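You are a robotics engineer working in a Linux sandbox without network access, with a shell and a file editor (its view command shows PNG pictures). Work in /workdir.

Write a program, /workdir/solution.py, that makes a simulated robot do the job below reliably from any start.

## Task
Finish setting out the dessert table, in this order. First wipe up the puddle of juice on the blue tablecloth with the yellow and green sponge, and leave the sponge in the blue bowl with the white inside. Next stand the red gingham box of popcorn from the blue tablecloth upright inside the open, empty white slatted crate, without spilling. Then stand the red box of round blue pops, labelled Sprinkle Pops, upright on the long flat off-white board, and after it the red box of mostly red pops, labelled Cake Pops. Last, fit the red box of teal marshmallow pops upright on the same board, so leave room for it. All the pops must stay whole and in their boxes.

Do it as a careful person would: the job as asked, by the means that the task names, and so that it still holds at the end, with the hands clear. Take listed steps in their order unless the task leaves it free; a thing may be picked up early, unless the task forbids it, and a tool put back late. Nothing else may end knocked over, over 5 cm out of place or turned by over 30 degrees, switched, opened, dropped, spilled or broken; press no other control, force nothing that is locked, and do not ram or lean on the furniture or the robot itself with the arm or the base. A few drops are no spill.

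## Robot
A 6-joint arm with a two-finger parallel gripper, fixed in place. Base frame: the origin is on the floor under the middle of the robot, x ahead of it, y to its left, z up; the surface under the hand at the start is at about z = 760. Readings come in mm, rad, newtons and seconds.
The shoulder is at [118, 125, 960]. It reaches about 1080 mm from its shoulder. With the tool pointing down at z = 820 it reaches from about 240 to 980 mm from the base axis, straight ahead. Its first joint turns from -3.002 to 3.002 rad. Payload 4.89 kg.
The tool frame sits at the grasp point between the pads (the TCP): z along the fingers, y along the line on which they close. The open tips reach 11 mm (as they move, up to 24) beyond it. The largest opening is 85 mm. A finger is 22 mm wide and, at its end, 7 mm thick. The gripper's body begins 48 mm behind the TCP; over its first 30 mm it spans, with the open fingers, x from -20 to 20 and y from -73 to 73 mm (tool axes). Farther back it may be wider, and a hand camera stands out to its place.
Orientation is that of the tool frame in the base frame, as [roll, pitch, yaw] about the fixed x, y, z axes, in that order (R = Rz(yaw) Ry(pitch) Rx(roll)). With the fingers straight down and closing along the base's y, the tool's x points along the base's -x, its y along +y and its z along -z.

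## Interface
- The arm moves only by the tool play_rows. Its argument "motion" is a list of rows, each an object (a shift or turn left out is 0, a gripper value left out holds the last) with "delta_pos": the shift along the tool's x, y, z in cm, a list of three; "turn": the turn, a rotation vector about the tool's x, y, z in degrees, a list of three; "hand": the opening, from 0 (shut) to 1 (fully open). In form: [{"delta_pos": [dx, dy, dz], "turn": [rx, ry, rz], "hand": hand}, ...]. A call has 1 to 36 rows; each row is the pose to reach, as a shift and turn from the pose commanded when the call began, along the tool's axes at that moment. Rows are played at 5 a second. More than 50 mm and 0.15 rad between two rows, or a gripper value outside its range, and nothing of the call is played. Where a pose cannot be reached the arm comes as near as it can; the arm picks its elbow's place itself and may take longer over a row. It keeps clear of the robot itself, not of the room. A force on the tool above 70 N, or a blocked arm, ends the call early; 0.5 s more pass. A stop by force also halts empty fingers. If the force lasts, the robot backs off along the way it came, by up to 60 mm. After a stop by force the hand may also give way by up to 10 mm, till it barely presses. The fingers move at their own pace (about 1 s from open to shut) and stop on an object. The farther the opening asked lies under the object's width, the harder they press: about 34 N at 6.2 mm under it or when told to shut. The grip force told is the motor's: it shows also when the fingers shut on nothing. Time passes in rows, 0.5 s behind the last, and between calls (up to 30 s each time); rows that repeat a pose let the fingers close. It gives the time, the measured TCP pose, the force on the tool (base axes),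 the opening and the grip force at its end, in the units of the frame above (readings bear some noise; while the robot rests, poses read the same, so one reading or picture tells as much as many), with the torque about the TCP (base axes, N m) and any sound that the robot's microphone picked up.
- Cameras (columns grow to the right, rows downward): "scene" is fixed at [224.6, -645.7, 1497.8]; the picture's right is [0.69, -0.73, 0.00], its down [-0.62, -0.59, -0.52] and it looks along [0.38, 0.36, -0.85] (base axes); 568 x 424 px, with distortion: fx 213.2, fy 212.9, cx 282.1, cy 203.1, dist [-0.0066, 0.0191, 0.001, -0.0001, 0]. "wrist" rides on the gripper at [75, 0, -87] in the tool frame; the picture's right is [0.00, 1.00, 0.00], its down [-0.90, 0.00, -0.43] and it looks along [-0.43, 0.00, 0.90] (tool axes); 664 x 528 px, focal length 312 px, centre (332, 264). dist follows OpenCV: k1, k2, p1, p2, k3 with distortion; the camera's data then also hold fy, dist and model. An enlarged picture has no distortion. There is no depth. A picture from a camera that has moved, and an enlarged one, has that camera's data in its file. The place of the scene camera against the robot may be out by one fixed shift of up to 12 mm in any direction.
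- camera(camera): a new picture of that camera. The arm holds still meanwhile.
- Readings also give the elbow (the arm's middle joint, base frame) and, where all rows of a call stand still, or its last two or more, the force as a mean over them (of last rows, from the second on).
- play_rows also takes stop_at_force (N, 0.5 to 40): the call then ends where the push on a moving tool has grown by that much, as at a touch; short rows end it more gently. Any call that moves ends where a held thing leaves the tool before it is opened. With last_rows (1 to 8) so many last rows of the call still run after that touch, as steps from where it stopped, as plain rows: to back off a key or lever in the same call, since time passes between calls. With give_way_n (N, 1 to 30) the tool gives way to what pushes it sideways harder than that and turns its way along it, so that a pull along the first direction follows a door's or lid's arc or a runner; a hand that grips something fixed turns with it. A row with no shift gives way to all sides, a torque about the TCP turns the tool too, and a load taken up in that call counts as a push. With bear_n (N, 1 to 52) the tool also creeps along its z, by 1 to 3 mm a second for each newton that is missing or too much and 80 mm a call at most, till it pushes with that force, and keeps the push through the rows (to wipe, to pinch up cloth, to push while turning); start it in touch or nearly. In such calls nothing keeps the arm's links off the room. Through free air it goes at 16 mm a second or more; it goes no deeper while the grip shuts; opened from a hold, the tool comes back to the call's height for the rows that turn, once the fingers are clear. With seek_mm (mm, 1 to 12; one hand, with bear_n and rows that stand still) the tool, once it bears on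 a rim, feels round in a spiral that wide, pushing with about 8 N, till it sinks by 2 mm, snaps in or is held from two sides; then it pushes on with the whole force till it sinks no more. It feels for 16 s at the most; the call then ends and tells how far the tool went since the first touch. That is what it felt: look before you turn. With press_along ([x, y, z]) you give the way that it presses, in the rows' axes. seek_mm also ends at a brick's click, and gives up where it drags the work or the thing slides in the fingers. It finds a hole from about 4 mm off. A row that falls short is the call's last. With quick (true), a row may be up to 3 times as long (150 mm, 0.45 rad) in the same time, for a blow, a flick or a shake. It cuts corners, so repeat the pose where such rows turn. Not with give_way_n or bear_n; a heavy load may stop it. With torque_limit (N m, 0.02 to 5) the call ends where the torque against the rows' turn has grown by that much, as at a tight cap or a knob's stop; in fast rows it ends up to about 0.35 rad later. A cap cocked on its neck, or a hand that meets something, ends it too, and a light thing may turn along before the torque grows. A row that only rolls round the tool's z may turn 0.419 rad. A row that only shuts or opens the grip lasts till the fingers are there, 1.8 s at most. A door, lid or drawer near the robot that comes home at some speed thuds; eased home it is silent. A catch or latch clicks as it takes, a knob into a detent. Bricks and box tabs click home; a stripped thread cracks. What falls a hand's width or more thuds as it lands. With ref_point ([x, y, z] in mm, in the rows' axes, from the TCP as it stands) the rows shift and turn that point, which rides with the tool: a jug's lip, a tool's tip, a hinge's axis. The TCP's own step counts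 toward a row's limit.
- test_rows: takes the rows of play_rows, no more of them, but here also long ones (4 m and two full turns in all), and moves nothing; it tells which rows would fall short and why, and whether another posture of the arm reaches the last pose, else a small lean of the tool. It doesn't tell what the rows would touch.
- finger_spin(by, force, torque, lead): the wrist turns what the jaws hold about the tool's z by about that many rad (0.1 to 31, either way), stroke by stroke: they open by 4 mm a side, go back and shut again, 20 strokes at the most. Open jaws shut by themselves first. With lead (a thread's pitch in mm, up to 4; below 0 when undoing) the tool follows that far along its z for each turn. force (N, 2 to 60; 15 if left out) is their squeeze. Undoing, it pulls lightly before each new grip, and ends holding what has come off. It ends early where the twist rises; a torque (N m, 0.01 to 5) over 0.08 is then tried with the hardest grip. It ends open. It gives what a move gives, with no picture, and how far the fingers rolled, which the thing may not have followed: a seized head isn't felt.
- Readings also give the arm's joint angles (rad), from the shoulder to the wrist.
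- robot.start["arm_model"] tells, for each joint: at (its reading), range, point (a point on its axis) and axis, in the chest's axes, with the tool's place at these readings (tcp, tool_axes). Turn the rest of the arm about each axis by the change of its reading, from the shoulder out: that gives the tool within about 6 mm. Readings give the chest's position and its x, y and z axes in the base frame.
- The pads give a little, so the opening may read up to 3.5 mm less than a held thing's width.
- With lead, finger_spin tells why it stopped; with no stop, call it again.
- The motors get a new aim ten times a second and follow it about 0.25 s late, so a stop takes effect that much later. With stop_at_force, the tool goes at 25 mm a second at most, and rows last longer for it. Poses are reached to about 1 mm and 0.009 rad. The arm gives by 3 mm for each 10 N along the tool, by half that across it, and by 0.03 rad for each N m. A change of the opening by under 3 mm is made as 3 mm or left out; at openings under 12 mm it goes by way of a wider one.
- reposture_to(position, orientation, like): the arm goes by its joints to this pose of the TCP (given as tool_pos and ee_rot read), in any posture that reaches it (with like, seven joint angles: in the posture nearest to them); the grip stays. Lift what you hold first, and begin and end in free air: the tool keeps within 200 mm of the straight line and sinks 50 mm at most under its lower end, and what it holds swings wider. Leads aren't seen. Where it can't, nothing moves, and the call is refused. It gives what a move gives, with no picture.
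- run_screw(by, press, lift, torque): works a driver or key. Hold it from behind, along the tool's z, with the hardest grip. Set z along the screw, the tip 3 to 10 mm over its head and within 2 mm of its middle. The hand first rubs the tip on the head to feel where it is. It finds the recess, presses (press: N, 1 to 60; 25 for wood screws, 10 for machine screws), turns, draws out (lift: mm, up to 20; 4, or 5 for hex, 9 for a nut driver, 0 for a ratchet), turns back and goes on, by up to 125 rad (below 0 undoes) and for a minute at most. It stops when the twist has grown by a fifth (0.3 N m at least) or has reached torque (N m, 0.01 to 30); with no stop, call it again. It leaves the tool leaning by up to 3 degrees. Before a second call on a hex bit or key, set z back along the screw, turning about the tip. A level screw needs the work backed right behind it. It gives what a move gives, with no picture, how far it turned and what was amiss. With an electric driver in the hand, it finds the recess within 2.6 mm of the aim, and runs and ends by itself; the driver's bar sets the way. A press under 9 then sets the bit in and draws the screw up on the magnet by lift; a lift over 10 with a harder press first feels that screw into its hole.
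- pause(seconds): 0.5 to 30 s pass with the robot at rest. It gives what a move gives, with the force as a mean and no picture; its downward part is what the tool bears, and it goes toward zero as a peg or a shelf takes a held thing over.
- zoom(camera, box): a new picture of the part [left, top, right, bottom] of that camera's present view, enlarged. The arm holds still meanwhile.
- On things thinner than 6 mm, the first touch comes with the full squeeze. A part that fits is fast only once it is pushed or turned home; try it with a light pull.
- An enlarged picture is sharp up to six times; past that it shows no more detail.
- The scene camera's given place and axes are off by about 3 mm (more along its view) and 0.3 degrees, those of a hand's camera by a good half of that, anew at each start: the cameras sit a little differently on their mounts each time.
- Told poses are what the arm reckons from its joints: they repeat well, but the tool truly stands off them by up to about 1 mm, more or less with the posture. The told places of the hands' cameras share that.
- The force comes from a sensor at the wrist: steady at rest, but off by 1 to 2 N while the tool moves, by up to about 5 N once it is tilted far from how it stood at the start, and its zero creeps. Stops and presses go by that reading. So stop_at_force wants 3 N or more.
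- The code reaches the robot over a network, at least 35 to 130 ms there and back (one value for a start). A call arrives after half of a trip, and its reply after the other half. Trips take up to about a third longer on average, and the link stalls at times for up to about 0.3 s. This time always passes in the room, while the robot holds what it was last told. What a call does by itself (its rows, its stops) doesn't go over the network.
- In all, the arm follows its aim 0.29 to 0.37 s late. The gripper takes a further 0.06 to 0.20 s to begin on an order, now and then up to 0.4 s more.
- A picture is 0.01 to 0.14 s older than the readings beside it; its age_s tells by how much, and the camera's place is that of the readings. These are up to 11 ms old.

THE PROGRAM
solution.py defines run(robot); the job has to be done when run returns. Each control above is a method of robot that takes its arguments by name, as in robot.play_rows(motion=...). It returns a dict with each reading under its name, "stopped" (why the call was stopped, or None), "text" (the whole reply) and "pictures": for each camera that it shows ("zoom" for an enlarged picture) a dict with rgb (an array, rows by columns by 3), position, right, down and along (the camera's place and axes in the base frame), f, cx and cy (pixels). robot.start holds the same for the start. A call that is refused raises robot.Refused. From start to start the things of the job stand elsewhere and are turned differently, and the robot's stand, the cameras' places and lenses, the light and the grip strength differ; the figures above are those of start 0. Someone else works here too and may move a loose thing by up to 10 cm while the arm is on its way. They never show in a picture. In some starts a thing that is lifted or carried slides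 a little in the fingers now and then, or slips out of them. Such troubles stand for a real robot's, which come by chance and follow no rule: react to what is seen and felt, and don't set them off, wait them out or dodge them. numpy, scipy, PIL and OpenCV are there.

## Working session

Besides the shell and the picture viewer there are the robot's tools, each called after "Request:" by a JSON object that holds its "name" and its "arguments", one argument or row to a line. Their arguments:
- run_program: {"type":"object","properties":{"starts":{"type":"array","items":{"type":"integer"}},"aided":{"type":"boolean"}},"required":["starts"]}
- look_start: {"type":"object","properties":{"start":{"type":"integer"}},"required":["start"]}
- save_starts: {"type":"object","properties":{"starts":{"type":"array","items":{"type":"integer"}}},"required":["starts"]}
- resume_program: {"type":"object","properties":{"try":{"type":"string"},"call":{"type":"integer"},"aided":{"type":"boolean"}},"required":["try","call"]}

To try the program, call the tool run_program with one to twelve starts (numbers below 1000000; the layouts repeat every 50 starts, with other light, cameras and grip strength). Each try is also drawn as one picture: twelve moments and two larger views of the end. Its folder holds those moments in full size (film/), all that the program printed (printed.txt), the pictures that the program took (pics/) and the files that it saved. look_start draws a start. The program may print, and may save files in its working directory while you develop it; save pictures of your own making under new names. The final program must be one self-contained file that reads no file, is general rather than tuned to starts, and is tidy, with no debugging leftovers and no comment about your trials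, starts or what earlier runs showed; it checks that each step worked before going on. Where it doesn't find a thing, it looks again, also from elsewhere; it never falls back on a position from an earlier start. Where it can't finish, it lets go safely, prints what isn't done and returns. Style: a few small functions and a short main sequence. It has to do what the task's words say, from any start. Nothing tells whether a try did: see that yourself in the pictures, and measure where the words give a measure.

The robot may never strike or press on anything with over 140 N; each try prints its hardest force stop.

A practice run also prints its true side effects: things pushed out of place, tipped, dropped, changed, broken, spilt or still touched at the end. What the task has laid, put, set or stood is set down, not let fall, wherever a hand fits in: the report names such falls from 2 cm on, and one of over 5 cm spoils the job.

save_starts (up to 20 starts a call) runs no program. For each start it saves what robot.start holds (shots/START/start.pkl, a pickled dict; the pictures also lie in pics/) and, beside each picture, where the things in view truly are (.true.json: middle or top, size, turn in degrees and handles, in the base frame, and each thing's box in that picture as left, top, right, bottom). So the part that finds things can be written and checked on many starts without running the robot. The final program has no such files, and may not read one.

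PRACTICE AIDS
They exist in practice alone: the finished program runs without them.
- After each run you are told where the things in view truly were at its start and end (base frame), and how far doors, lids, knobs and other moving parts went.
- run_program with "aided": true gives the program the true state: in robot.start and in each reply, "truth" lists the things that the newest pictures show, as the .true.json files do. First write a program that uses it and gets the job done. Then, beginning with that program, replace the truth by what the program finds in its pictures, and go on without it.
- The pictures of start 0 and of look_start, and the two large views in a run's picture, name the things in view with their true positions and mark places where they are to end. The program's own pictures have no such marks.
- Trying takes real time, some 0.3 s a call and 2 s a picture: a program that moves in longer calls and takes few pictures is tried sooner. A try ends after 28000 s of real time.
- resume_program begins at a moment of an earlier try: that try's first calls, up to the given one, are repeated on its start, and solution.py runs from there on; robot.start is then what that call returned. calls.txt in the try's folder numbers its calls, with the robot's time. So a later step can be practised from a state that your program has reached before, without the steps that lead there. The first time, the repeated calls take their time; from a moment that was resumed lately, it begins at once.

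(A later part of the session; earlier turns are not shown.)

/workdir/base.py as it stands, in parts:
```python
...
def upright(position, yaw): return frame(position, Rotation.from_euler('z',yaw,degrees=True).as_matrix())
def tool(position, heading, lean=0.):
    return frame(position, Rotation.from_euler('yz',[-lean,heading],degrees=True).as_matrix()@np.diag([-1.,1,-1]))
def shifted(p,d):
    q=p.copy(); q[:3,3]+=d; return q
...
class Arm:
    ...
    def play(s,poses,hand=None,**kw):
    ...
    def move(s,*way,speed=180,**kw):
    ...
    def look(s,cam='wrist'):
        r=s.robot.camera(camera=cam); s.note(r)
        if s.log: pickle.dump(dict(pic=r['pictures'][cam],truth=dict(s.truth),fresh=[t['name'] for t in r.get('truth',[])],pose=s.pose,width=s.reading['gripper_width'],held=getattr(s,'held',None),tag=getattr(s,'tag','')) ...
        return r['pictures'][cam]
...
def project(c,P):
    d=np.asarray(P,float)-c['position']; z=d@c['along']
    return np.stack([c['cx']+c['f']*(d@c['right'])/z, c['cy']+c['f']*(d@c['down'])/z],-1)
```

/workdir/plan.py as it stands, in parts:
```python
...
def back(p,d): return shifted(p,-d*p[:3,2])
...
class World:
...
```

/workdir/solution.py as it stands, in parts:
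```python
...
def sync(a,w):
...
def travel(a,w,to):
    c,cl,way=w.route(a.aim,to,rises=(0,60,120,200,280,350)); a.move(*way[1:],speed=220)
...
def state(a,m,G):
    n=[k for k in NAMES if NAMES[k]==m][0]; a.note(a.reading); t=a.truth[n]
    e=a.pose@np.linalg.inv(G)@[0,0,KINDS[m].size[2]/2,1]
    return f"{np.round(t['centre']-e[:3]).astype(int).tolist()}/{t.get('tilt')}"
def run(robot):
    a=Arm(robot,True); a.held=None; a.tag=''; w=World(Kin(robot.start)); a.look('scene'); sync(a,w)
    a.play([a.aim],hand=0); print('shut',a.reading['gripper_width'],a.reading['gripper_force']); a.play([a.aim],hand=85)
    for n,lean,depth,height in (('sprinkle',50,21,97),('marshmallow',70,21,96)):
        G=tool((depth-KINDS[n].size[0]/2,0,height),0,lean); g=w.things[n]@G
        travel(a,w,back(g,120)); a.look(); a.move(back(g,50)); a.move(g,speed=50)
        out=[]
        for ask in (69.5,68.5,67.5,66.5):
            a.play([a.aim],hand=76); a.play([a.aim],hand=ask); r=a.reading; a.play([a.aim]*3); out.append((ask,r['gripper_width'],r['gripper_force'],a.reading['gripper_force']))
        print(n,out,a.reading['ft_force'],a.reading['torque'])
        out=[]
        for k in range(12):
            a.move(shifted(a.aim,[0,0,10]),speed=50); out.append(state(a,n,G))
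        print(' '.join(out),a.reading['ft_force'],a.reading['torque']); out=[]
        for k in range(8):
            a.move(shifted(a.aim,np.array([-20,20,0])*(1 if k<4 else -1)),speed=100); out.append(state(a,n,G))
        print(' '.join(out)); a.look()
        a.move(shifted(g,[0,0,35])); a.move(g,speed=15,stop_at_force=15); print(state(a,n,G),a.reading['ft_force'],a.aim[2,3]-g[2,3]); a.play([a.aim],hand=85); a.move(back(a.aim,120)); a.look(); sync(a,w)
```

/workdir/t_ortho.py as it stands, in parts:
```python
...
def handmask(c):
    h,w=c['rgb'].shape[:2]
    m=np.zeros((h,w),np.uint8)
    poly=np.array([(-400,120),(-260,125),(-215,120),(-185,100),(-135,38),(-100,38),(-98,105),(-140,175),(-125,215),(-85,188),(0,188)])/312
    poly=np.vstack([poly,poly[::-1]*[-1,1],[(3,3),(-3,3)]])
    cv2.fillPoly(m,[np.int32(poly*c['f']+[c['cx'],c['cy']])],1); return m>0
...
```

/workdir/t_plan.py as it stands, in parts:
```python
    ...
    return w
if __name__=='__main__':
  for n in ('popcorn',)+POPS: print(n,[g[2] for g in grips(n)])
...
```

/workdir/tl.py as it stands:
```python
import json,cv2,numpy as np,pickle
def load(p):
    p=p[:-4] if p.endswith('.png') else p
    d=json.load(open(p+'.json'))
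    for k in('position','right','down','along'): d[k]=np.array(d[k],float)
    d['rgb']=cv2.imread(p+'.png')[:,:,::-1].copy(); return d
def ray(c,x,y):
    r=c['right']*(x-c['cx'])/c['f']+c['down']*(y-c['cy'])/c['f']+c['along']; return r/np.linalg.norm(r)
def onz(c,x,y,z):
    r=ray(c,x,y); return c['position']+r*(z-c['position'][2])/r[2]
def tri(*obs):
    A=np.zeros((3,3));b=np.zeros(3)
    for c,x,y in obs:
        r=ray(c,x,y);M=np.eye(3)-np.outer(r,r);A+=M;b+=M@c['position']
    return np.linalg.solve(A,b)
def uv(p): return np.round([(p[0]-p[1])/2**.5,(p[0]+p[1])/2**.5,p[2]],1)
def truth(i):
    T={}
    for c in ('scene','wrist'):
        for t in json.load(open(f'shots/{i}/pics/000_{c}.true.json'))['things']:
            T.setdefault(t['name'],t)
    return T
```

```bash
cd /workdir; ls runs; cat > t_show.py <<'E'
import sys,pickle,cv2,numpy as np
def mont(ims,out='v/a.png',cols=3,scale=1.0,labels=None):
    ims=[cv2.resize(i,None,fx=scale,fy=scale,interpolation=cv2.INTER_AREA if scale<1 else cv2.INTER_CUBIC) for i in ims]
    h=max(i.shape[0] for i in ims); w=max(i.shape[1] for i in ims)
    M=np.zeros(((len(ims)+cols-1)//cols*h,cols*w,3),np.uint8)
    for k,i in enumerate(ims):
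        r,c=divmod(k,cols); M[r*h:r*h+i.shape[0],c*w:c*w+i.shape[1]]=i[:,:,::-1]
        if labels: cv2.putText(M,str(labels[k]),(c*w+3,r*h+14),0,0.45,(0,255,255),1)
    cv2.imwrite(out,M)
if __name__=='__main__':
    D=[pickle.load(open(p,'rb')) for p in sys.argv[3:]]
    mont([d['pic']['rgb'] for d in D],'v/a.png',int(sys.argv[1]),float(sys.argv[2]),[p[5:8]+p[14:]+' '+d.get('tag','') for p,d in zip(sys.argv[3:],D)])
E
python t_show.py 3 0.8 runs/010_start100/d00[0-8].pkl
```

```text
004_start14
005_start0
006_start49
007_start106
007_start128
007_start159
007_start68
008_start4
009_start1
010_start100
010_start102
010_start103
010_start104
010_start105
010_start107
010_start108
010_start110
011_start100
011_start102
011_start104
```

View /workdir/v/a.png

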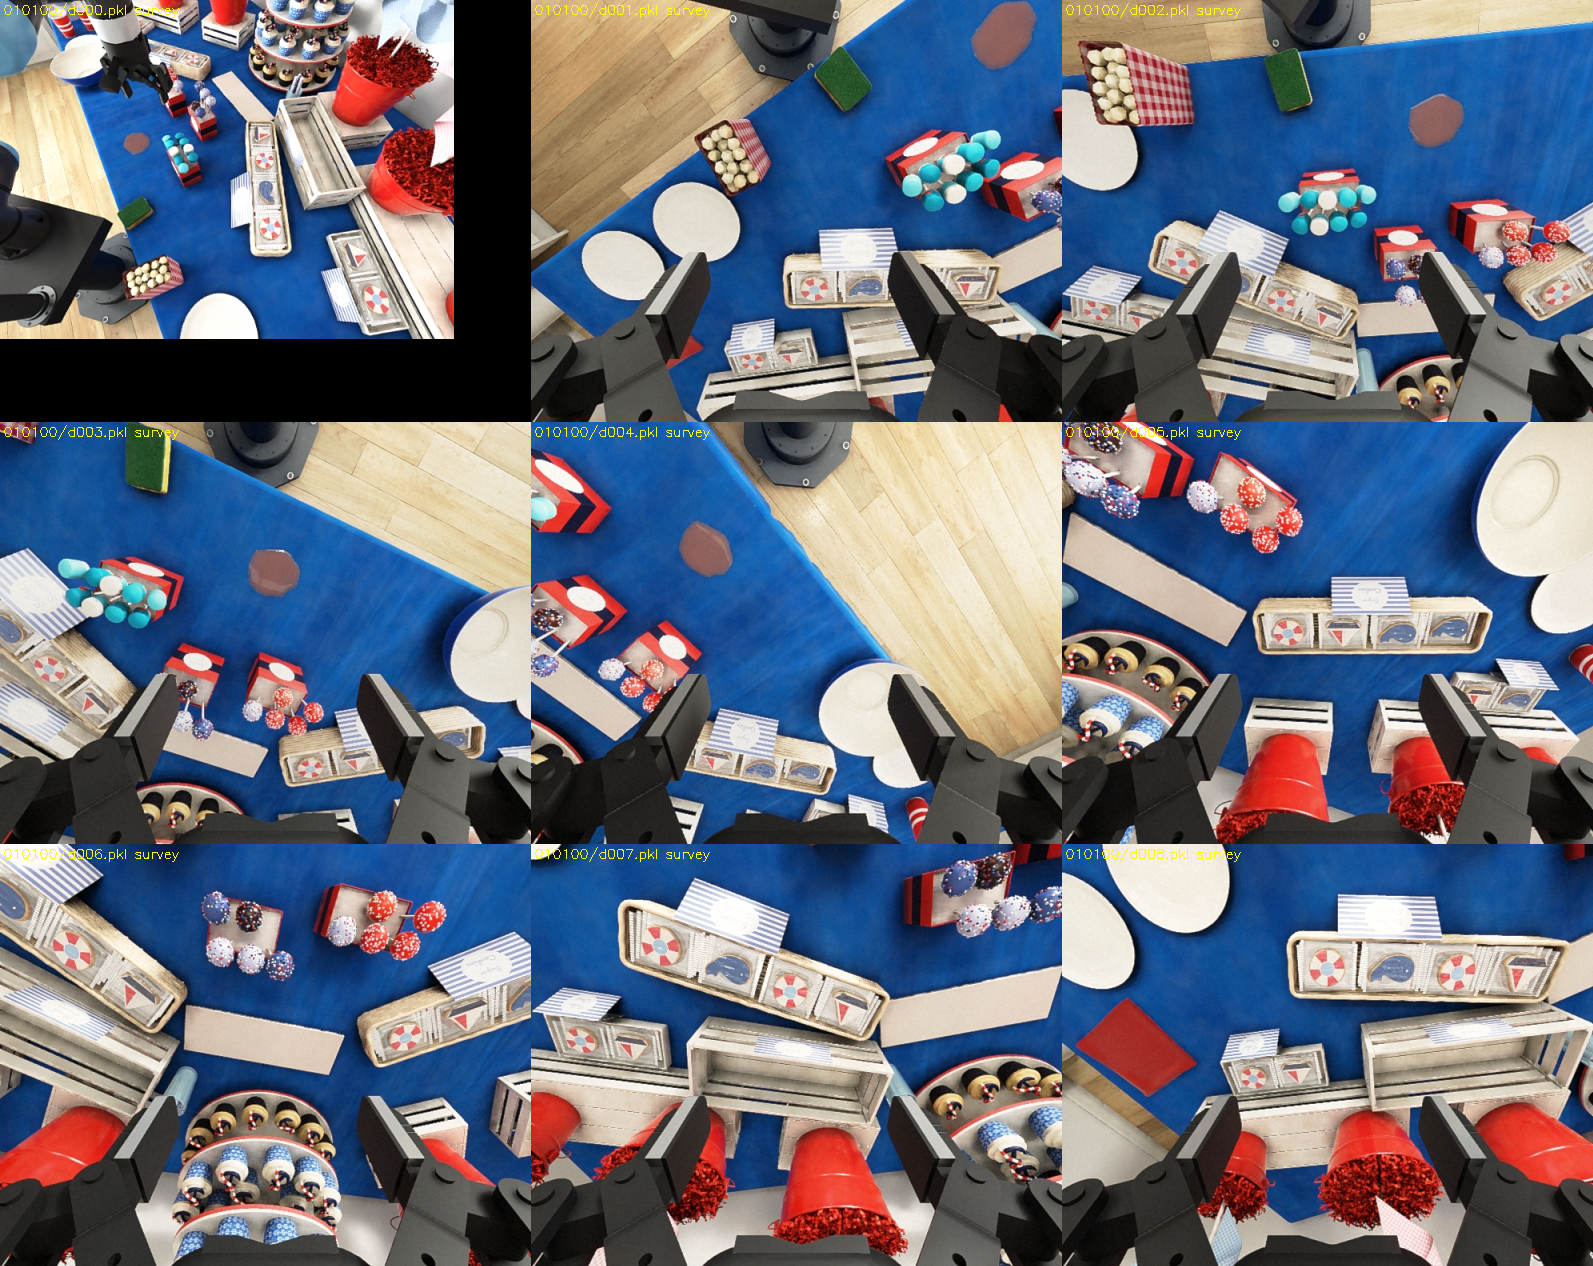

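```bash
cd /workdir; ls runs/010_start105/*.pkl | wc -l; python t_show.py 5 0.55 runs/010_start105/d009.pkl runs/010_start105/d0[1-4]*.pkl
```

```text
45
```

View /workdir/v/a.png

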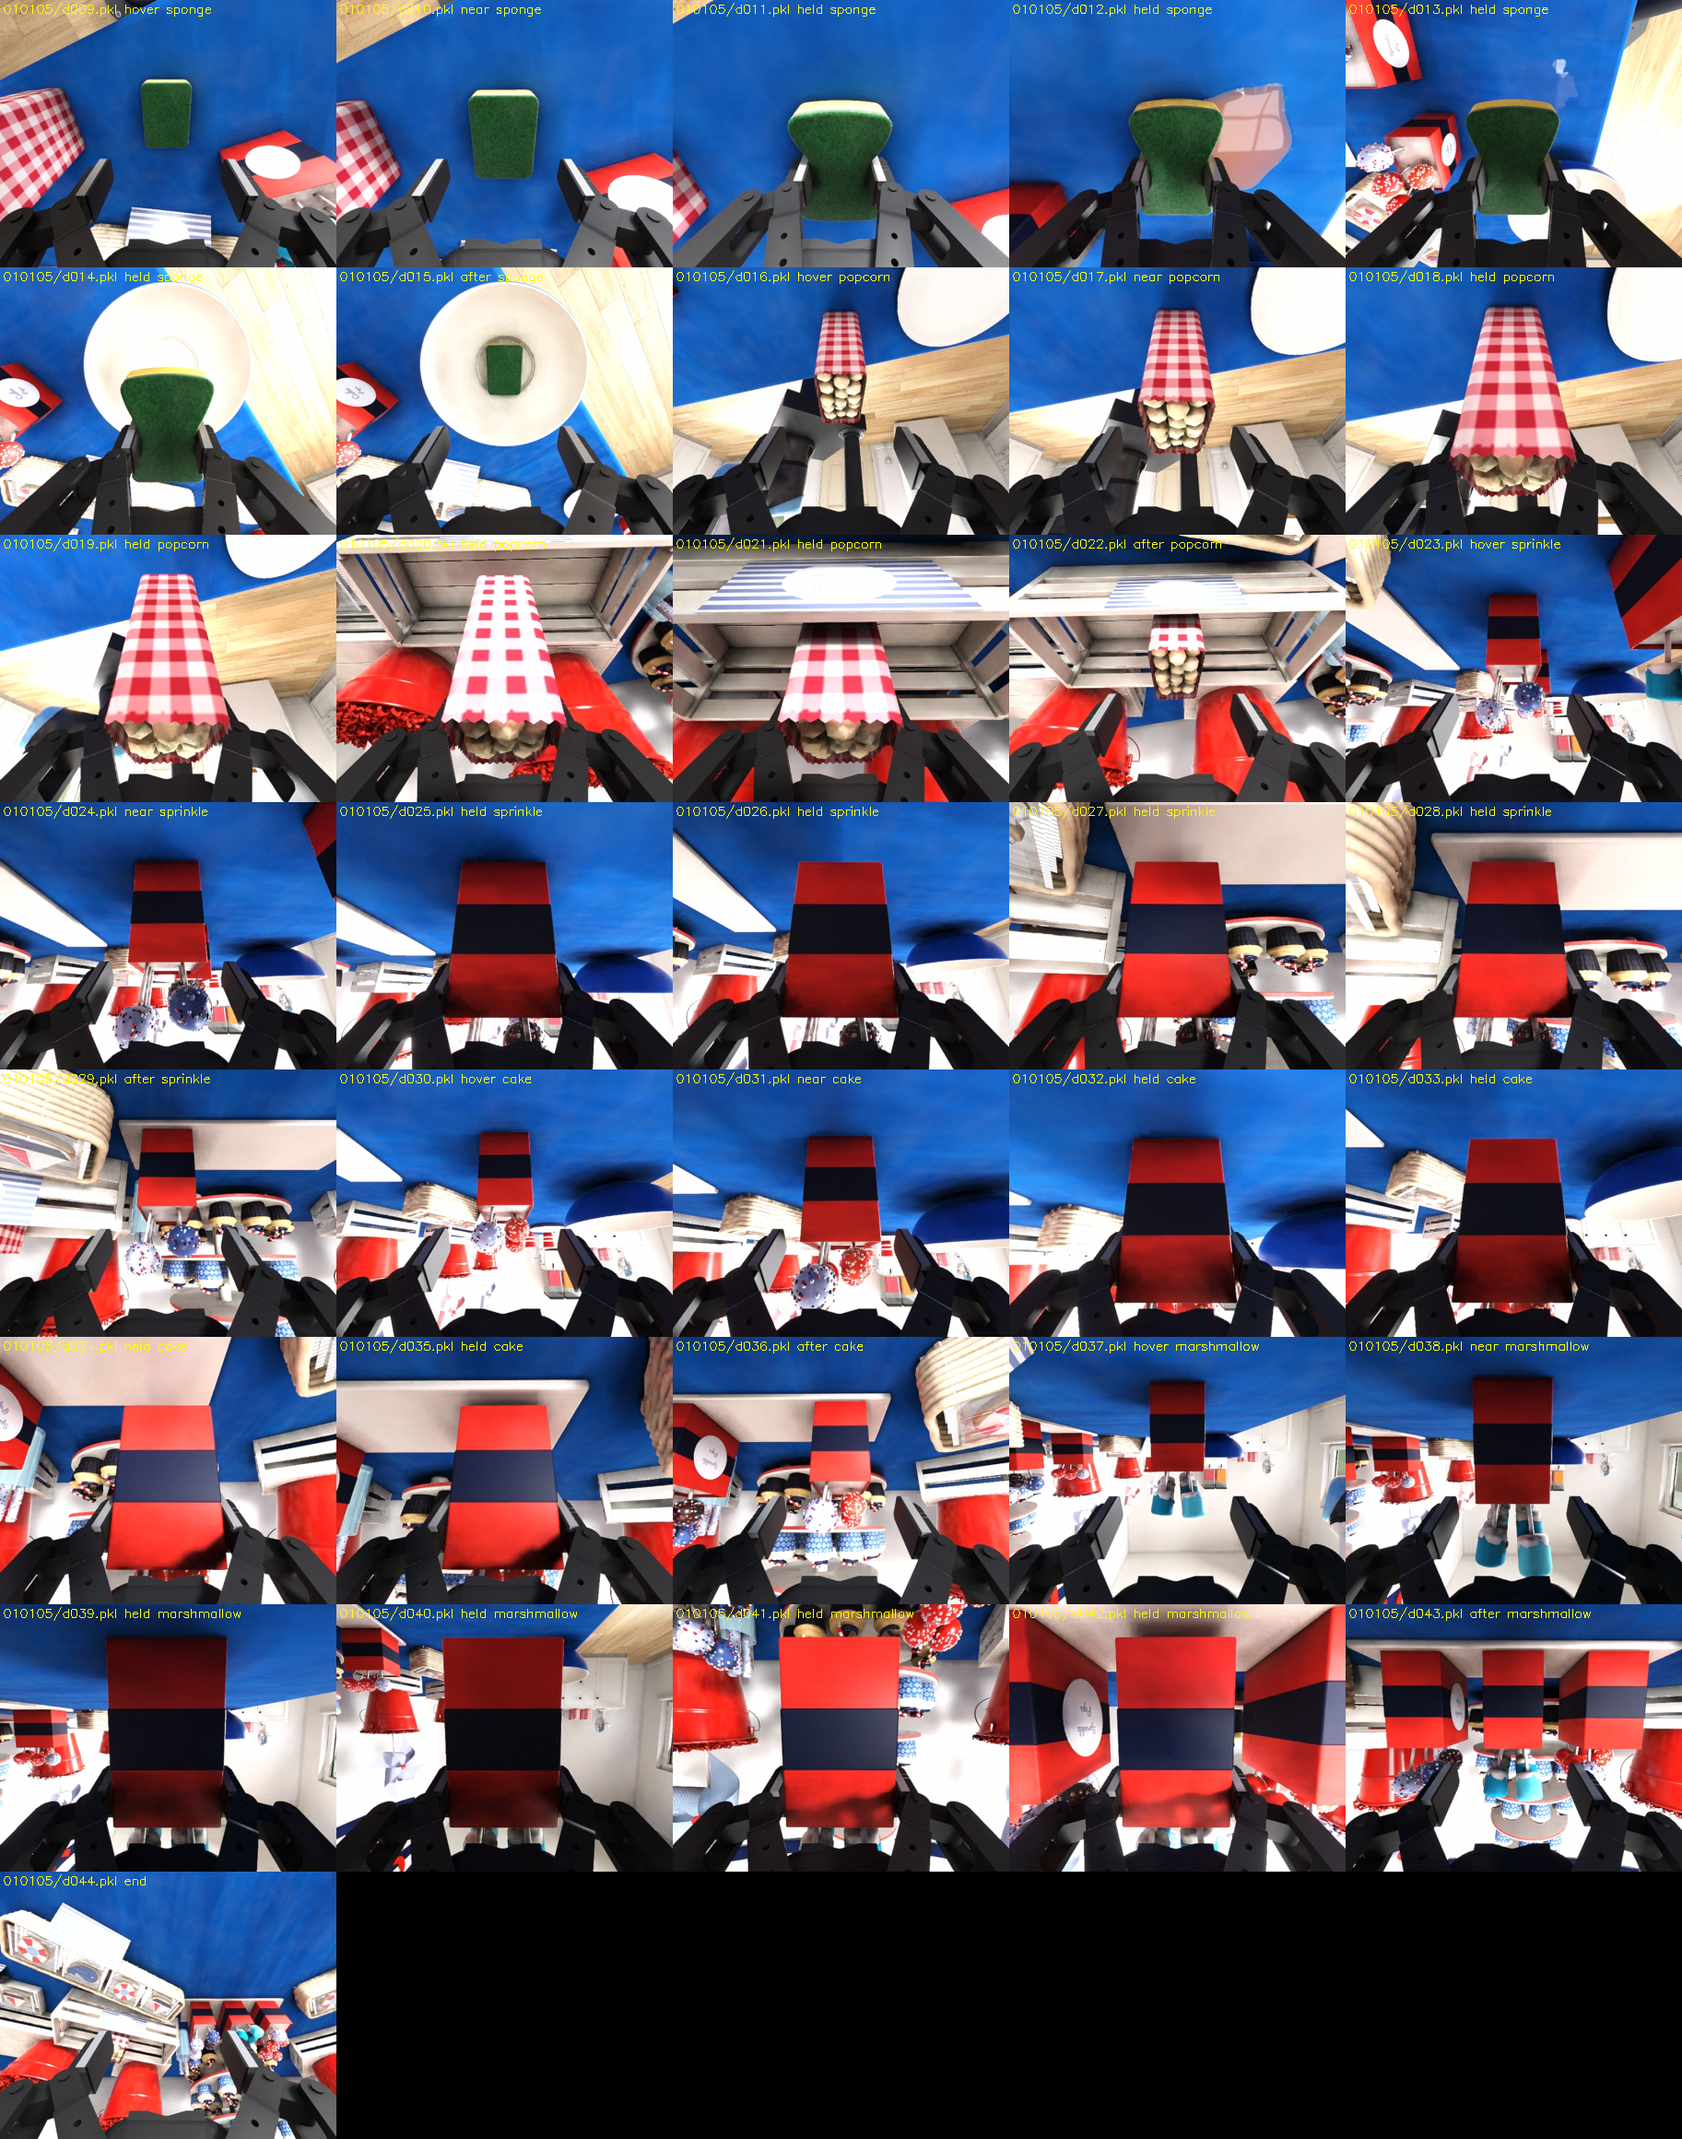

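```bash
cd /workdir; python - <<'E'
s=open('solution.py').read()
i=s.index('def run(robot):')
s=s[:i]+'''def run(robot):
    a=Arm(robot,True); a.held=None; a.tag=''; w=World(Kin(robot.start)); a.look('scene'); sync(a,w)
    for n,lean,depth,height in (('sprinkle',50,21,97),('marshmallow',70,21,96)):
        G=tool((depth-KINDS[n].size[0]/2,0,height),0,lean); g=w.things[n]@G
        travel(a,w,back(g,120)); a.look(); a.move(back(g,50)); a.move(g,speed=50)
        out=[]
        for ask in (67,63.9,60.8):
            a.play([a.aim],hand=ask); r=a.reading; a.play([a.aim]*3); out.append((ask,r['gripper_width'],r['gripper_force'],a.reading['gripper_force']))
        print(n,out,a.reading['ft_force'],a.reading['torque'])
        out=[]; a.held=n; a.tag='held '+n; a.look()
        for k in range(4):
            a.move(shifted(a.aim,[0,0,30]),speed=80); out.append(state(a,n,G))
        print(' '.join(out),a.reading['ft_force'],a.reading['torque']); out=[]; a.look()
        for k in range(4):
            a.move(shifted(a.aim,np.array([-60,60,0])*(1 if k%2==0 else -1)),speed=100); out.append(state(a,n,G))
        print(' '.join(out)); a.look()
        a.move(shifted(g,[0,0,35])); a.move(g,speed=15,stop_at_force=15); print(state(a,n,G),a.reading['ft_force'],a.aim[2,3]-g[2,3]); a.look(); a.play([a.aim],hand=85); a.held=None; a.tag='after '+n; a.move(back(a.aim,120)); a.look(); sync(a,w)
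'''
open('solution.py','w').write(s)
E
python t_show.py 3 0.9 runs/010_start105/d01[235].pkl runs/010_start100/d01[235].pkl
```

```text
(no output)
```

Request:
{"name": "run_program", "arguments": {
  "starts": [100,102,104],
  "aided": true
}}

```text
start 100: the program ran to its end; ended at 81 s after 55 calls; force stops 0; side effects: sponge was laid on the spill, not wiped over it; picture: runs/012_start100/film.png
truly, at the start (base frame, mm): sponge middle [208.0, -293.0, 776.0]; gingham popcorn box middle [46.0, -457.0, 842.0], turned -52.0 degrees; right popcorn crate top [577.0, -832.0, 766.0], turned -157.0 degrees; sprinkle pop box middle [615.0, -403.0, 816.0], turned -135.0 degrees; long white board middle [839.0, -517.0, 764.0], turned -135.0 degrees; cake pop box middle [707.0, -240.0, 816.0], turned -135.0 degrees; marshmallow pop box middle [403.0, -403.0, 816.0], turned -135.0 degrees; marshmallow pop middle [407.0, -378.0, 864.0], turned -135.0 degrees; marshmallow pop middle [391.0, -395.0, 865.0], turned -135.0 degrees; marshmallow pop middle [420.0, -408.0, 866.0], turned -135.0 degrees; marshmallow pop middle [404.0, -425.0, 868.0], turned -135.0 degrees; marshmallow pop middle [436.0, -392.0, 862.0], turned -134.0 degrees; marshmallow pop middle [425.0, -362.0, 859.0], turned -136.0 degrees; marshmallow pop middle [388.0, -440.0, 865.0], turned -136.0 degrees; marshmallow pop middle [376.0, -411.0, 859.0], turned -134.0 degrees; marshmallow pop middle [359.0, -428.0, 864.0], turned -134.0 degrees
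truly, at the end (base frame, mm): sponge middle [208.0, -293.0, 776.0]; gingham popcorn box middle [46.0, -457.0, 842.0], turned -52.0 degrees; right popcorn crate top [577.0, -832.0, 766.0], turned -157.0 degrees; sprinkle pop box middle [615.0, -403.0, 816.0], turned -134.0 degrees; long white board middle [839.0, -517.0, 764.0], turned -135.0 degrees; cake pop box middle [707.0, -240.0, 816.0], turned -135.0 degrees; marshmallow pop box middle [403.0, -402.0, 816.0], turned -134.0 degrees; marshmallow pop middle [359.0, -428.0, 864.0], turned -133.0 degrees; marshmallow pop middle [388.0, -440.0, 865.0], turned -135.0 degrees; marshmallow pop middle [376.0, -411.0, 859.0], turned -134.0 degrees; marshmallow pop middle [404.0, -424.0, 868.0], turned -134.0 degrees; marshmallow pop middle [390.0, -395.0, 865.0], turned -134.0 degrees; striped menu card middle [335.0, -623.0, 799.0], turned -166.0 degrees; marshmallow pop middle [420.0, -408.0, 866.0], turned -134.0 degrees; marshmallow pop middle [407.0, -378.0, 864.0], turned -135.0 degrees; marshmallow pop middle [435.0, -390.0, 862.0], turned -133.0 degrees
sprinkle [(67, 69.2, 5.5, 5.1), (63.9, 68.9, 12.2, 12.4), (60.8, 68.4, 19.3, 19.0)] [0.8, -0.1, 0.7] [-0.04, 0.06, 0.15]
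[1, 0, 0]/0 [1, 1, 1]/0 [1, 0, 0]/0 [0, 0, 0]/0 [1.3, -0.1, -2.8] [-0.04, 0.12, 0.1]
[1, 0, 0]/0 [1, 0, 1]/0 [0, 0, 0]/0 [1, 0, 0]/0
[1, 0, 0]/0 [1.1, -0.4, -2.4] 0.2999999999999545
marshmallow [(67, 69.2, 5.2, 4.9), (63.9, 68.9, 12.0, 11.4), (60.8, 68.4, 18.6, 18.7)] [1.1, 0.1, -0.3] [-0.04, -0.05, 0.08]
[1, 1, 0]/0 [0, 1, 0]/0 [0, 0, 0]/0 [1, 0, 0]/0 [1.6, 0.3, -2.5] [-0.1, 0.01, 0.11]
[0, 0, 0]/0 [1, 0, 0]/0 [1, 0, 0]/0 [1, 0, 0]/0
[0, 1, -1]/0 [1.7, 1.0, 1.0] 0.6000000000000227

start 102: the program ran to its end; ended at 83 s after 55 calls; force stops 0; side effects: sponge was laid on the spill, not wiped over it; picture: runs/012_start102/film.png
truly, at the start (base frame, mm): sponge middle [277.0, -317.0, 776.0]; spare bowl top [691.0, 128.0, 768.0], turned 140.0 degrees; gingham popcorn box middle [115.0, -542.0, 842.0], turned -148.0 degrees; sprinkle pop box middle [615.0, -403.0, 816.0], turned -135.0 degrees; long white board middle [839.0, -517.0, 764.0], turned -135.0 degrees; cake pop box middle [707.0, -240.0, 816.0], turned -135.0 degrees; marshmallow pop box middle [403.0, -403.0, 816.0], turned -135.0 degrees; serving bowl middle [691.0, 128.0, 810.0], turned 140.0 degrees; red cake pop middle [730.0, -197.0, 861.0], turned -136.0 degrees; red cake pop middle [700.0, -227.0, 855.0], turned -135.0 degrees; red cake pop middle [747.0, -224.0, 862.0], turned -134.0 degrees
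truly, at the end (base frame, mm): sponge middle [277.0, -317.0, 776.0]; spare bowl top [691.0, 128.0, 768.0], turned 140.0 degrees; gingham popcorn box middle [115.0, -542.0, 842.0], turned -148.0 degrees; sprinkle pop box middle [615.0, -403.0, 816.0], turned -135.0 degrees; long white board middle [839.0, -517.0, 764.0], turned -135.0 degrees; cake pop box middle [707.0, -240.0, 816.0], turned -135.0 degrees; marshmallow pop box middle [404.0, -403.0, 816.0], turned -135.0 degrees; marshmallow pop middle [360.0, -428.0, 864.0], turned -134.0 degrees; marshmallow pop middle [389.0, -440.0, 865.0], turned -135.0 degrees; marshmallow pop middle [377.0, -411.0, 859.0], turned -134.0 degrees; marshmallow pop middle [405.0, -424.0, 868.0], turned -134.0 degrees; marshmallow pop middle [392.0, -395.0, 865.0], turned -135.0 degrees; striped menu card middle [335.0, -623.0, 799.0], turned -166.0 degrees; marshmallow pop middle [421.0, -408.0, 866.0], turned -134.0 degrees; marshmallow pop middle [408.0, -378.0, 864.0], turned -135.0 degrees; marshmallow pop middle [437.0, -391.0, 862.0], turned -134.0 degrees
sprinkle [(67, 69.3, 7.2, 6.5), (63.9, 68.3, 17.3, 17.1), (60.8, 68.0, 25.0, 24.8)] [-0.1, 0.3, 4.2] [0.0, -0.01, -0.02]
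[1, 0, -1]/0 [1, 0, -1]/0 [1, 0, 0]/0 [1, 1, 0]/0 [0.5, 0.2, -2.0] [-0.1, 0.12, 0.0]
[1, 0, 0]/0 [0, 1, -1]/0 [1, 1, -1]/0 [1, 1, -1]/0
[1, 0, -1]/0 [-0.3, -0.4, 0.7] 0.39999999999997726
marshmallow [(67, 69.3, 6.9, 7.6), (63.9, 68.6, 16.3, 16.3), (60.8, 68.0, 24.1, 24.2)] [0.7, -0.4, 1.1] [-0.05, 0.01, 0.13]
[1, 1, 0]/0 [0, 1, 0]/0 [1, 0, -1]/0 [1, 0, 0]/0 [0.6, -0.4, -1.7] [-0.07, 0.08, 0.07]
[1, 0, -1]/0 [1, 1, -1]/0 [0, 1, 0]/0 [1, 0, 0]/0
[0, 1, -1]/0 [-0.1, -0.9, 1.2] 0.7999999999999545

start 104: the program ran to its end; ended at 76 s after 55 calls; force stops 0; side effects: sponge was laid on the spill, not wiped over it; picture: runs/012_start104/film.png
truly, at the start (base frame, mm): sponge middle [415.0, -238.0, 776.0]; spare bowl top [721.0, 28.0, 768.0], turned -135.0 degrees; gingham popcorn box middle [290.0, -342.0, 842.0], turned -123.0 degrees; sprinkle pop box middle [651.0, -438.0, 816.0], turned -135.0 degrees; long white board middle [874.0, -553.0, 764.0], turned -135.0 degrees; cake pop box middle [743.0, -276.0, 816.0], turned -135.0 degrees; marshmallow pop box middle [439.0, -438.0, 816.0], turned -135.0 degrees; marshmallow pop middle [460.0, -397.0, 859.0], turned -136.0 degrees; marshmallow pop middle [443.0, -414.0, 864.0], turned -135.0 degrees; marshmallow pop middle [472.0, -427.0, 862.0], turned -134.0 degrees; marshmallow pop middle [455.0, -444.0, 866.0], turned -135.0 degrees; marshmallow pop middle [426.0, -430.0, 865.0], turned -135.0 degrees; marshmallow pop middle [439.0, -460.0, 868.0], turned -135.0 degrees; blue sprinkle cake pop middle [621.0, -448.0, 864.0], turned -134.0 degrees; marshmallow pop middle [411.0, -446.0, 859.0], turned -134.0 degrees; chocolate cake pop middle [644.0, -425.0, 860.0], turned -135.0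 degrees
truly, at the end (base frame, mm): sponge middle [415.0, -238.0, 776.0]; spare bowl top [721.0, 28.0, 768.0], turned -135.0 degrees; gingham popcorn box middle [290.0, -342.0, 842.0], turned -123.0 degrees; sprinkle pop box middle [651.0, -437.0, 816.0], turned -135.0 degrees; long white board middle [874.0, -553.0, 764.0], turned -135.0 degrees; cake pop box middle [743.0, -276.0, 816.0], turned -135.0 degrees; marshmallow pop box middle [436.0, -441.0, 816.0], turned -135.0 degrees; marshmallow pop middle [392.0, -467.0, 864.0], turned -159.0 degrees; marshmallow pop middle [421.0, -478.0, 865.0], turned -132.0 degrees; marshmallow pop middle [409.0, -449.0, 859.0], turned -132.0 degrees; marshmallow pop middle [437.0, -463.0, 868.0], turned -132.0 degrees; marshmallow pop middle [424.0, -433.0, 865.0], turned -134.0 degrees; marshmallow pop middle [453.0, -447.0, 866.0], turned -134.0 degrees; striped menu card middle [370.0, -659.0, 799.0], turned -166.0 degrees; marshmallow pop middle [440.0, -417.0, 864.0], turned -135.0 degrees; marshmallow pop middle [469.0, -430.0, 862.0], turned -134.0 degrees
sprinkle [(67, 69.1, 8.1, 7.4), (63.9, 68.5, 16.9, 17.3), (60.8, 67.9, 27.6, 26.5)] [-2.5, -0.2, 0.9] [0.05, -0.19, -0.16]
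[0, 0, -1]/0 [1, 0, -1]/0 [0, 0, -1]/0 [1, 0, -1]/0 [-1.9, -0.1, -2.6] [0.0, -0.13, -0.19]
[1, 0, 0]/0 [1, 0, -1]/0 [0, 1, -1]/0 [1, 0, -1]/0
[0, 1, -1]/0 [-1.9, -0.3, -0.5] 1.2000000000000455
marshmallow [(67, 69.8, 5.3, 5.9), (63.9, 68.5, 16.6, 16.8), (60.8, 67.9, 25.9, 26.5)] [-3.2, 0.1, 3.0] [0.08, -0.17, -0.35]
[-2, -2, -6]/4 [-2, -2, -6]/4 [-2, -2, -6]/4 [-2, -2, -7]/4 [-2.8, -0.1, -3.2] [0.07, -0.14, -0.35]
[-2, -3, -6]/4 [-1, -2, -6]/4 [-2, -3, -6]/4 [-2, -2, -7]/4
[-1, -2, -6]/2 [-3.6, -0.4, -1.7] 7.7999999999999545
```

View /workdir/v/a.png

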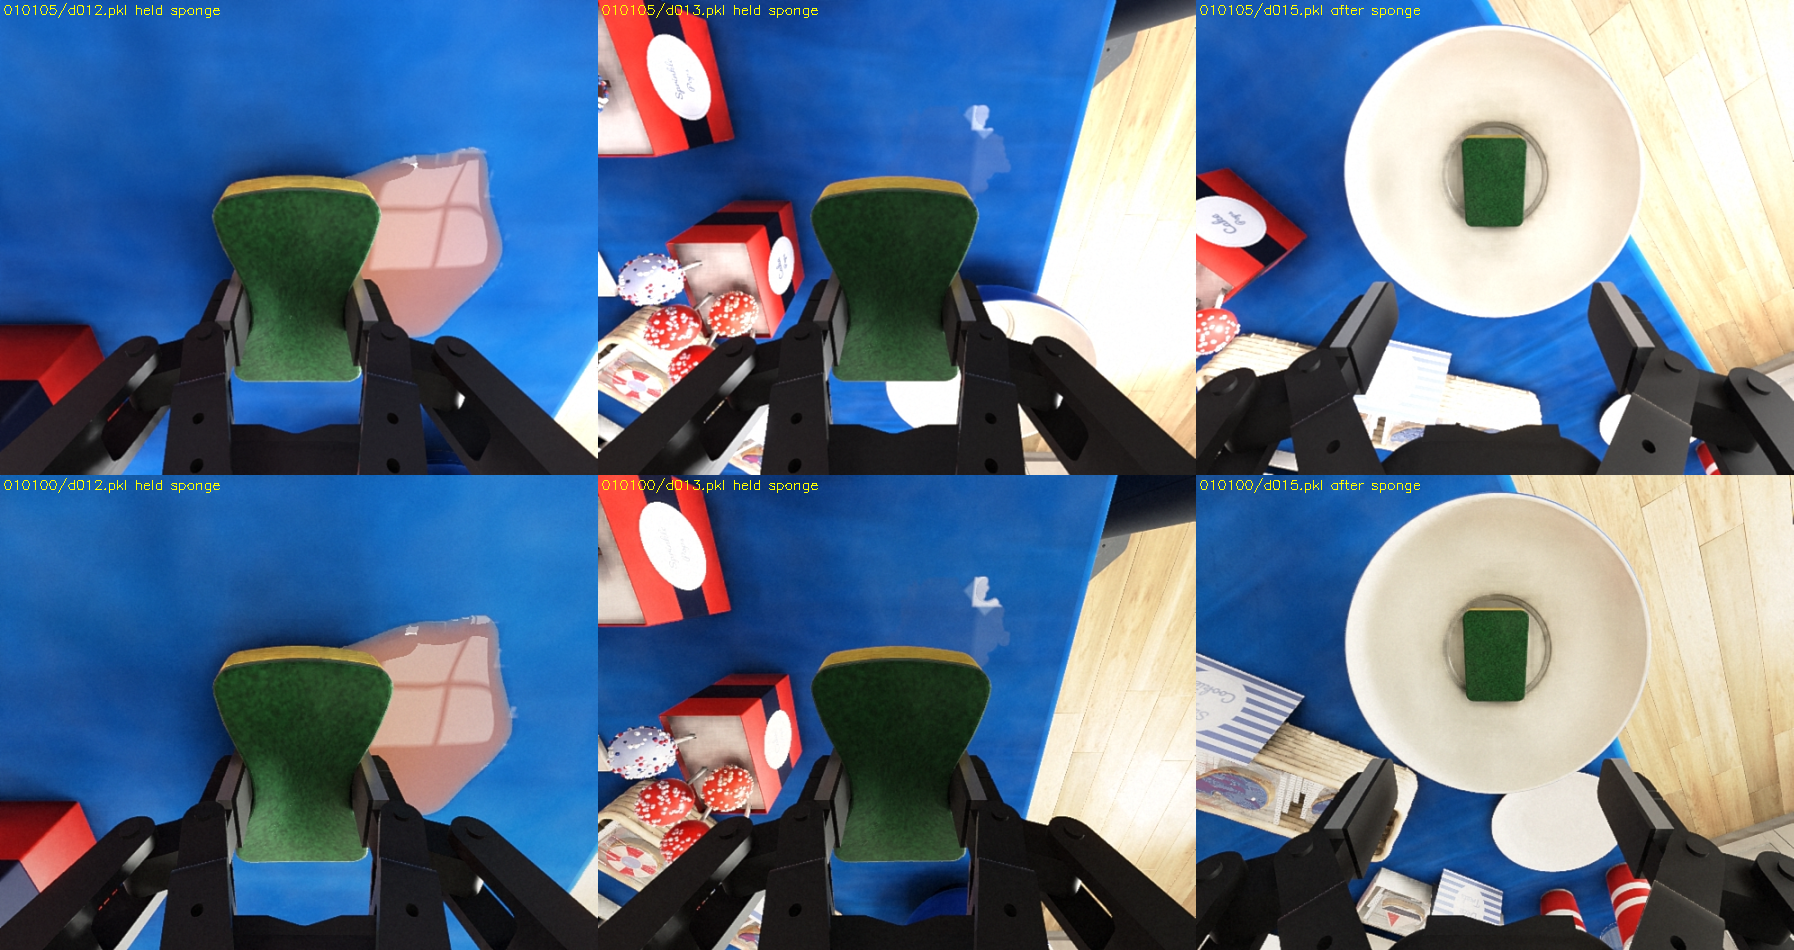

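```bash
cd /workdir; cat > t_rim.py <<'E'
import pickle,glob,sys,numpy as np,cv2
from base import *
from t_ortho import handmask
from t_show import mont
ims=[]
for s in (100,105):
    D=[pickle.load(open(f'runs/010_start{s}/d00{k}.pkl','rb')) for k in range(1,9)]
    t=D[-1]['truth']['right popcorn crate']; c=np.array(t['top']); print(t)
    X,Y=np.meshgrid(np.arange(-300,300,1.5),np.arange(-200,200,1.5))
    P=(np.stack([X,-Y,X*0,X*0+1],-1)@upright((c[0],c[1],893),t['yaw']).T)[...,:3]
    acc=[]
    for d in D:
        c=d['pic']; u=project(c,P).astype(np.float32); im=c['rgb'].astype(np.float32); im[handmask(c)]=np.nan
        r=cv2.remap(im,u,None,cv2.INTER_LINEAR,borderValue=(np.nan,)*3); acc.append(r)
    ims+=[np.nan_to_num(a).astype(np.uint8) for a in [acc[k] for k in(0,1,5,6,7)]+[np.nanmean(acc,0),np.nanmin(acc,0),np.nanmedian(acc,0)]]
mont(ims,cols=4,scale=1.1)
E
python t_rim.py 2>/dev/null
```

```text
{'name': 'right popcorn crate', 'top': [577.0, -832.0, 766.0], 'size': [375.0, 134.0], 'yaw': -157.0}
```

View /workdir/v/a.png

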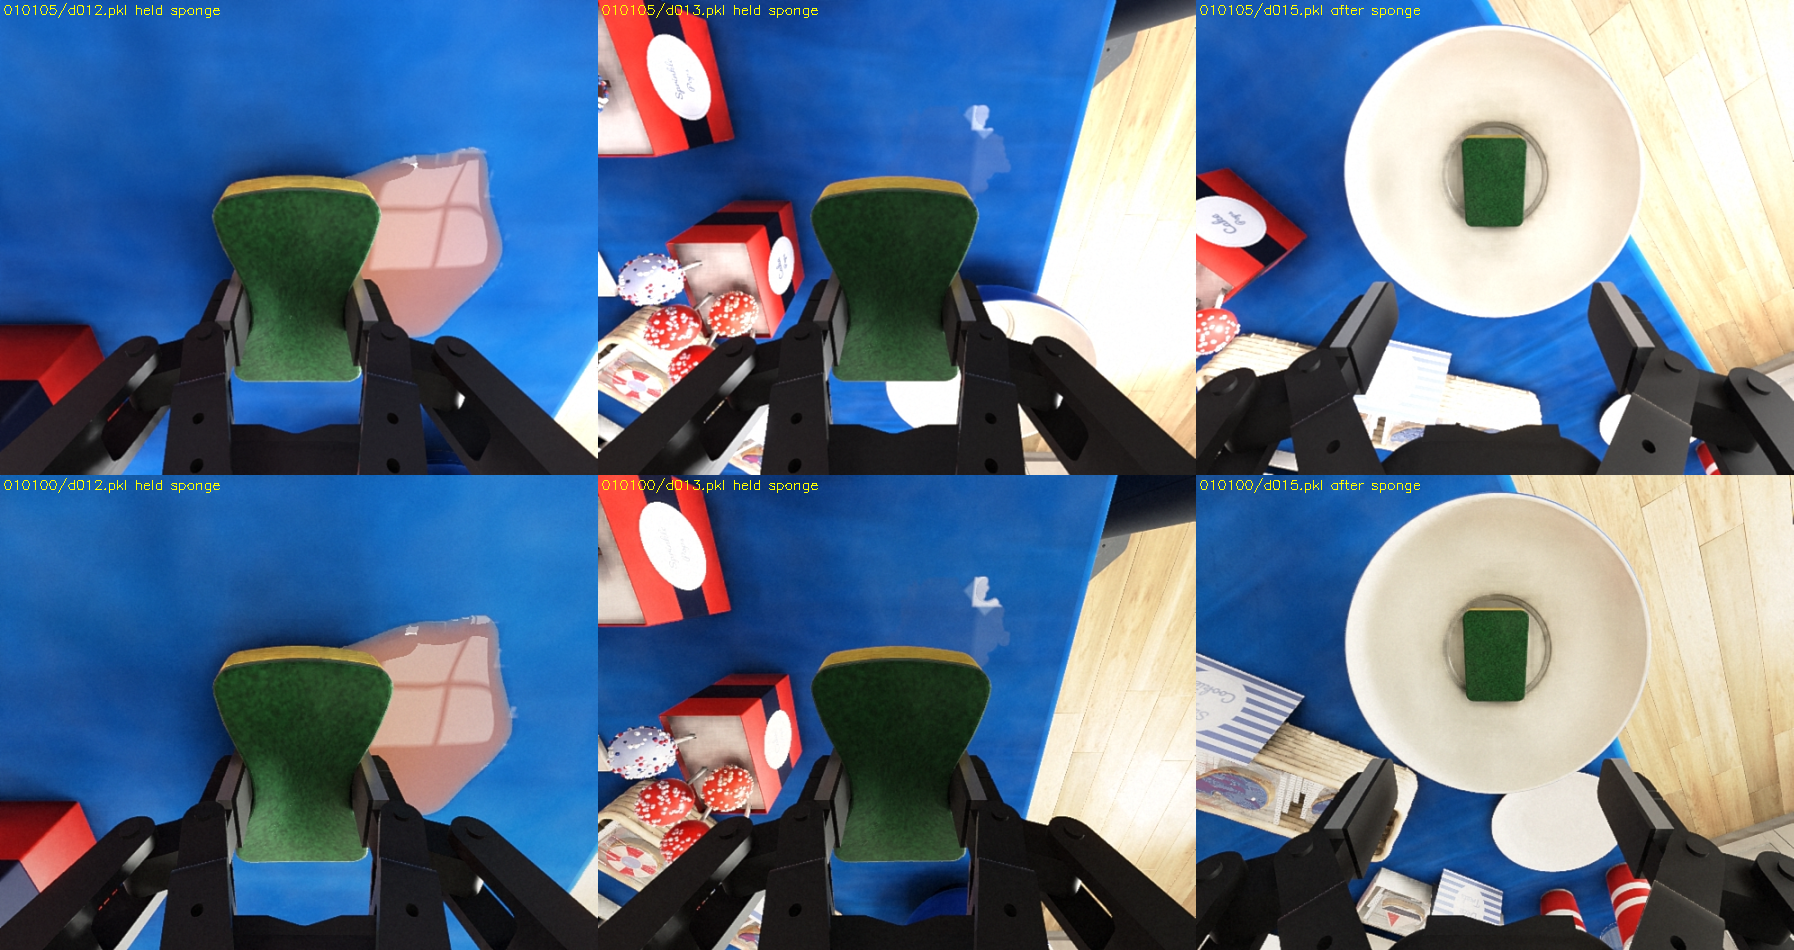

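```bash
cd /workdir; cat >> tl.py <<'E'
NAMES={'sponge':'sponge','gingham popcorn box':'popcorn','sprinkle pop box':'sprinkle','cake pop box':'cake','marshmallow pop box':'marshmallow','long white board':'board','spare bowl':'bowl'}
def true_poses(T):
    from base import upright
    out={}
    for n,m in NAMES.items():
        if n not in T: continue
        t=T[n]; c=t.get('centre',t.get('top'))
        if m=='sponge' and 'corners' in t:
            C=np.array(t['corners'])[:,:2]; d=max(C[1]-C[0],C[2]-C[1],key=np.linalg.norm); yaw=np.degrees(np.arctan2(d[1],d[0]))
        else: yaw=t.get('yaw',0)+180
        out[m]=upright((c[0],c[1],t.get('foot_top_z',[760])[0]),yaw)
    if 'board' in out: out['crate']=out['board']@upright((-180-227.7,-(996.3-958.8),0),-22.5)
    return out
E
sed -i "s/t=D\[-1\]\['truth'\]\['right popcorn crate'\]; c=np.array(t\['top'\]); print(t)/from tl import true_poses; C=true_poses(D[-1]['truth'])['crate']/; s/upright((c\[0\],c\[1\],893),t\['yaw'\]).T/shifted(C,[0,0,133]).T/" t_rim.py; python -W ignore t_rim.py
```

```text
(no output)
```

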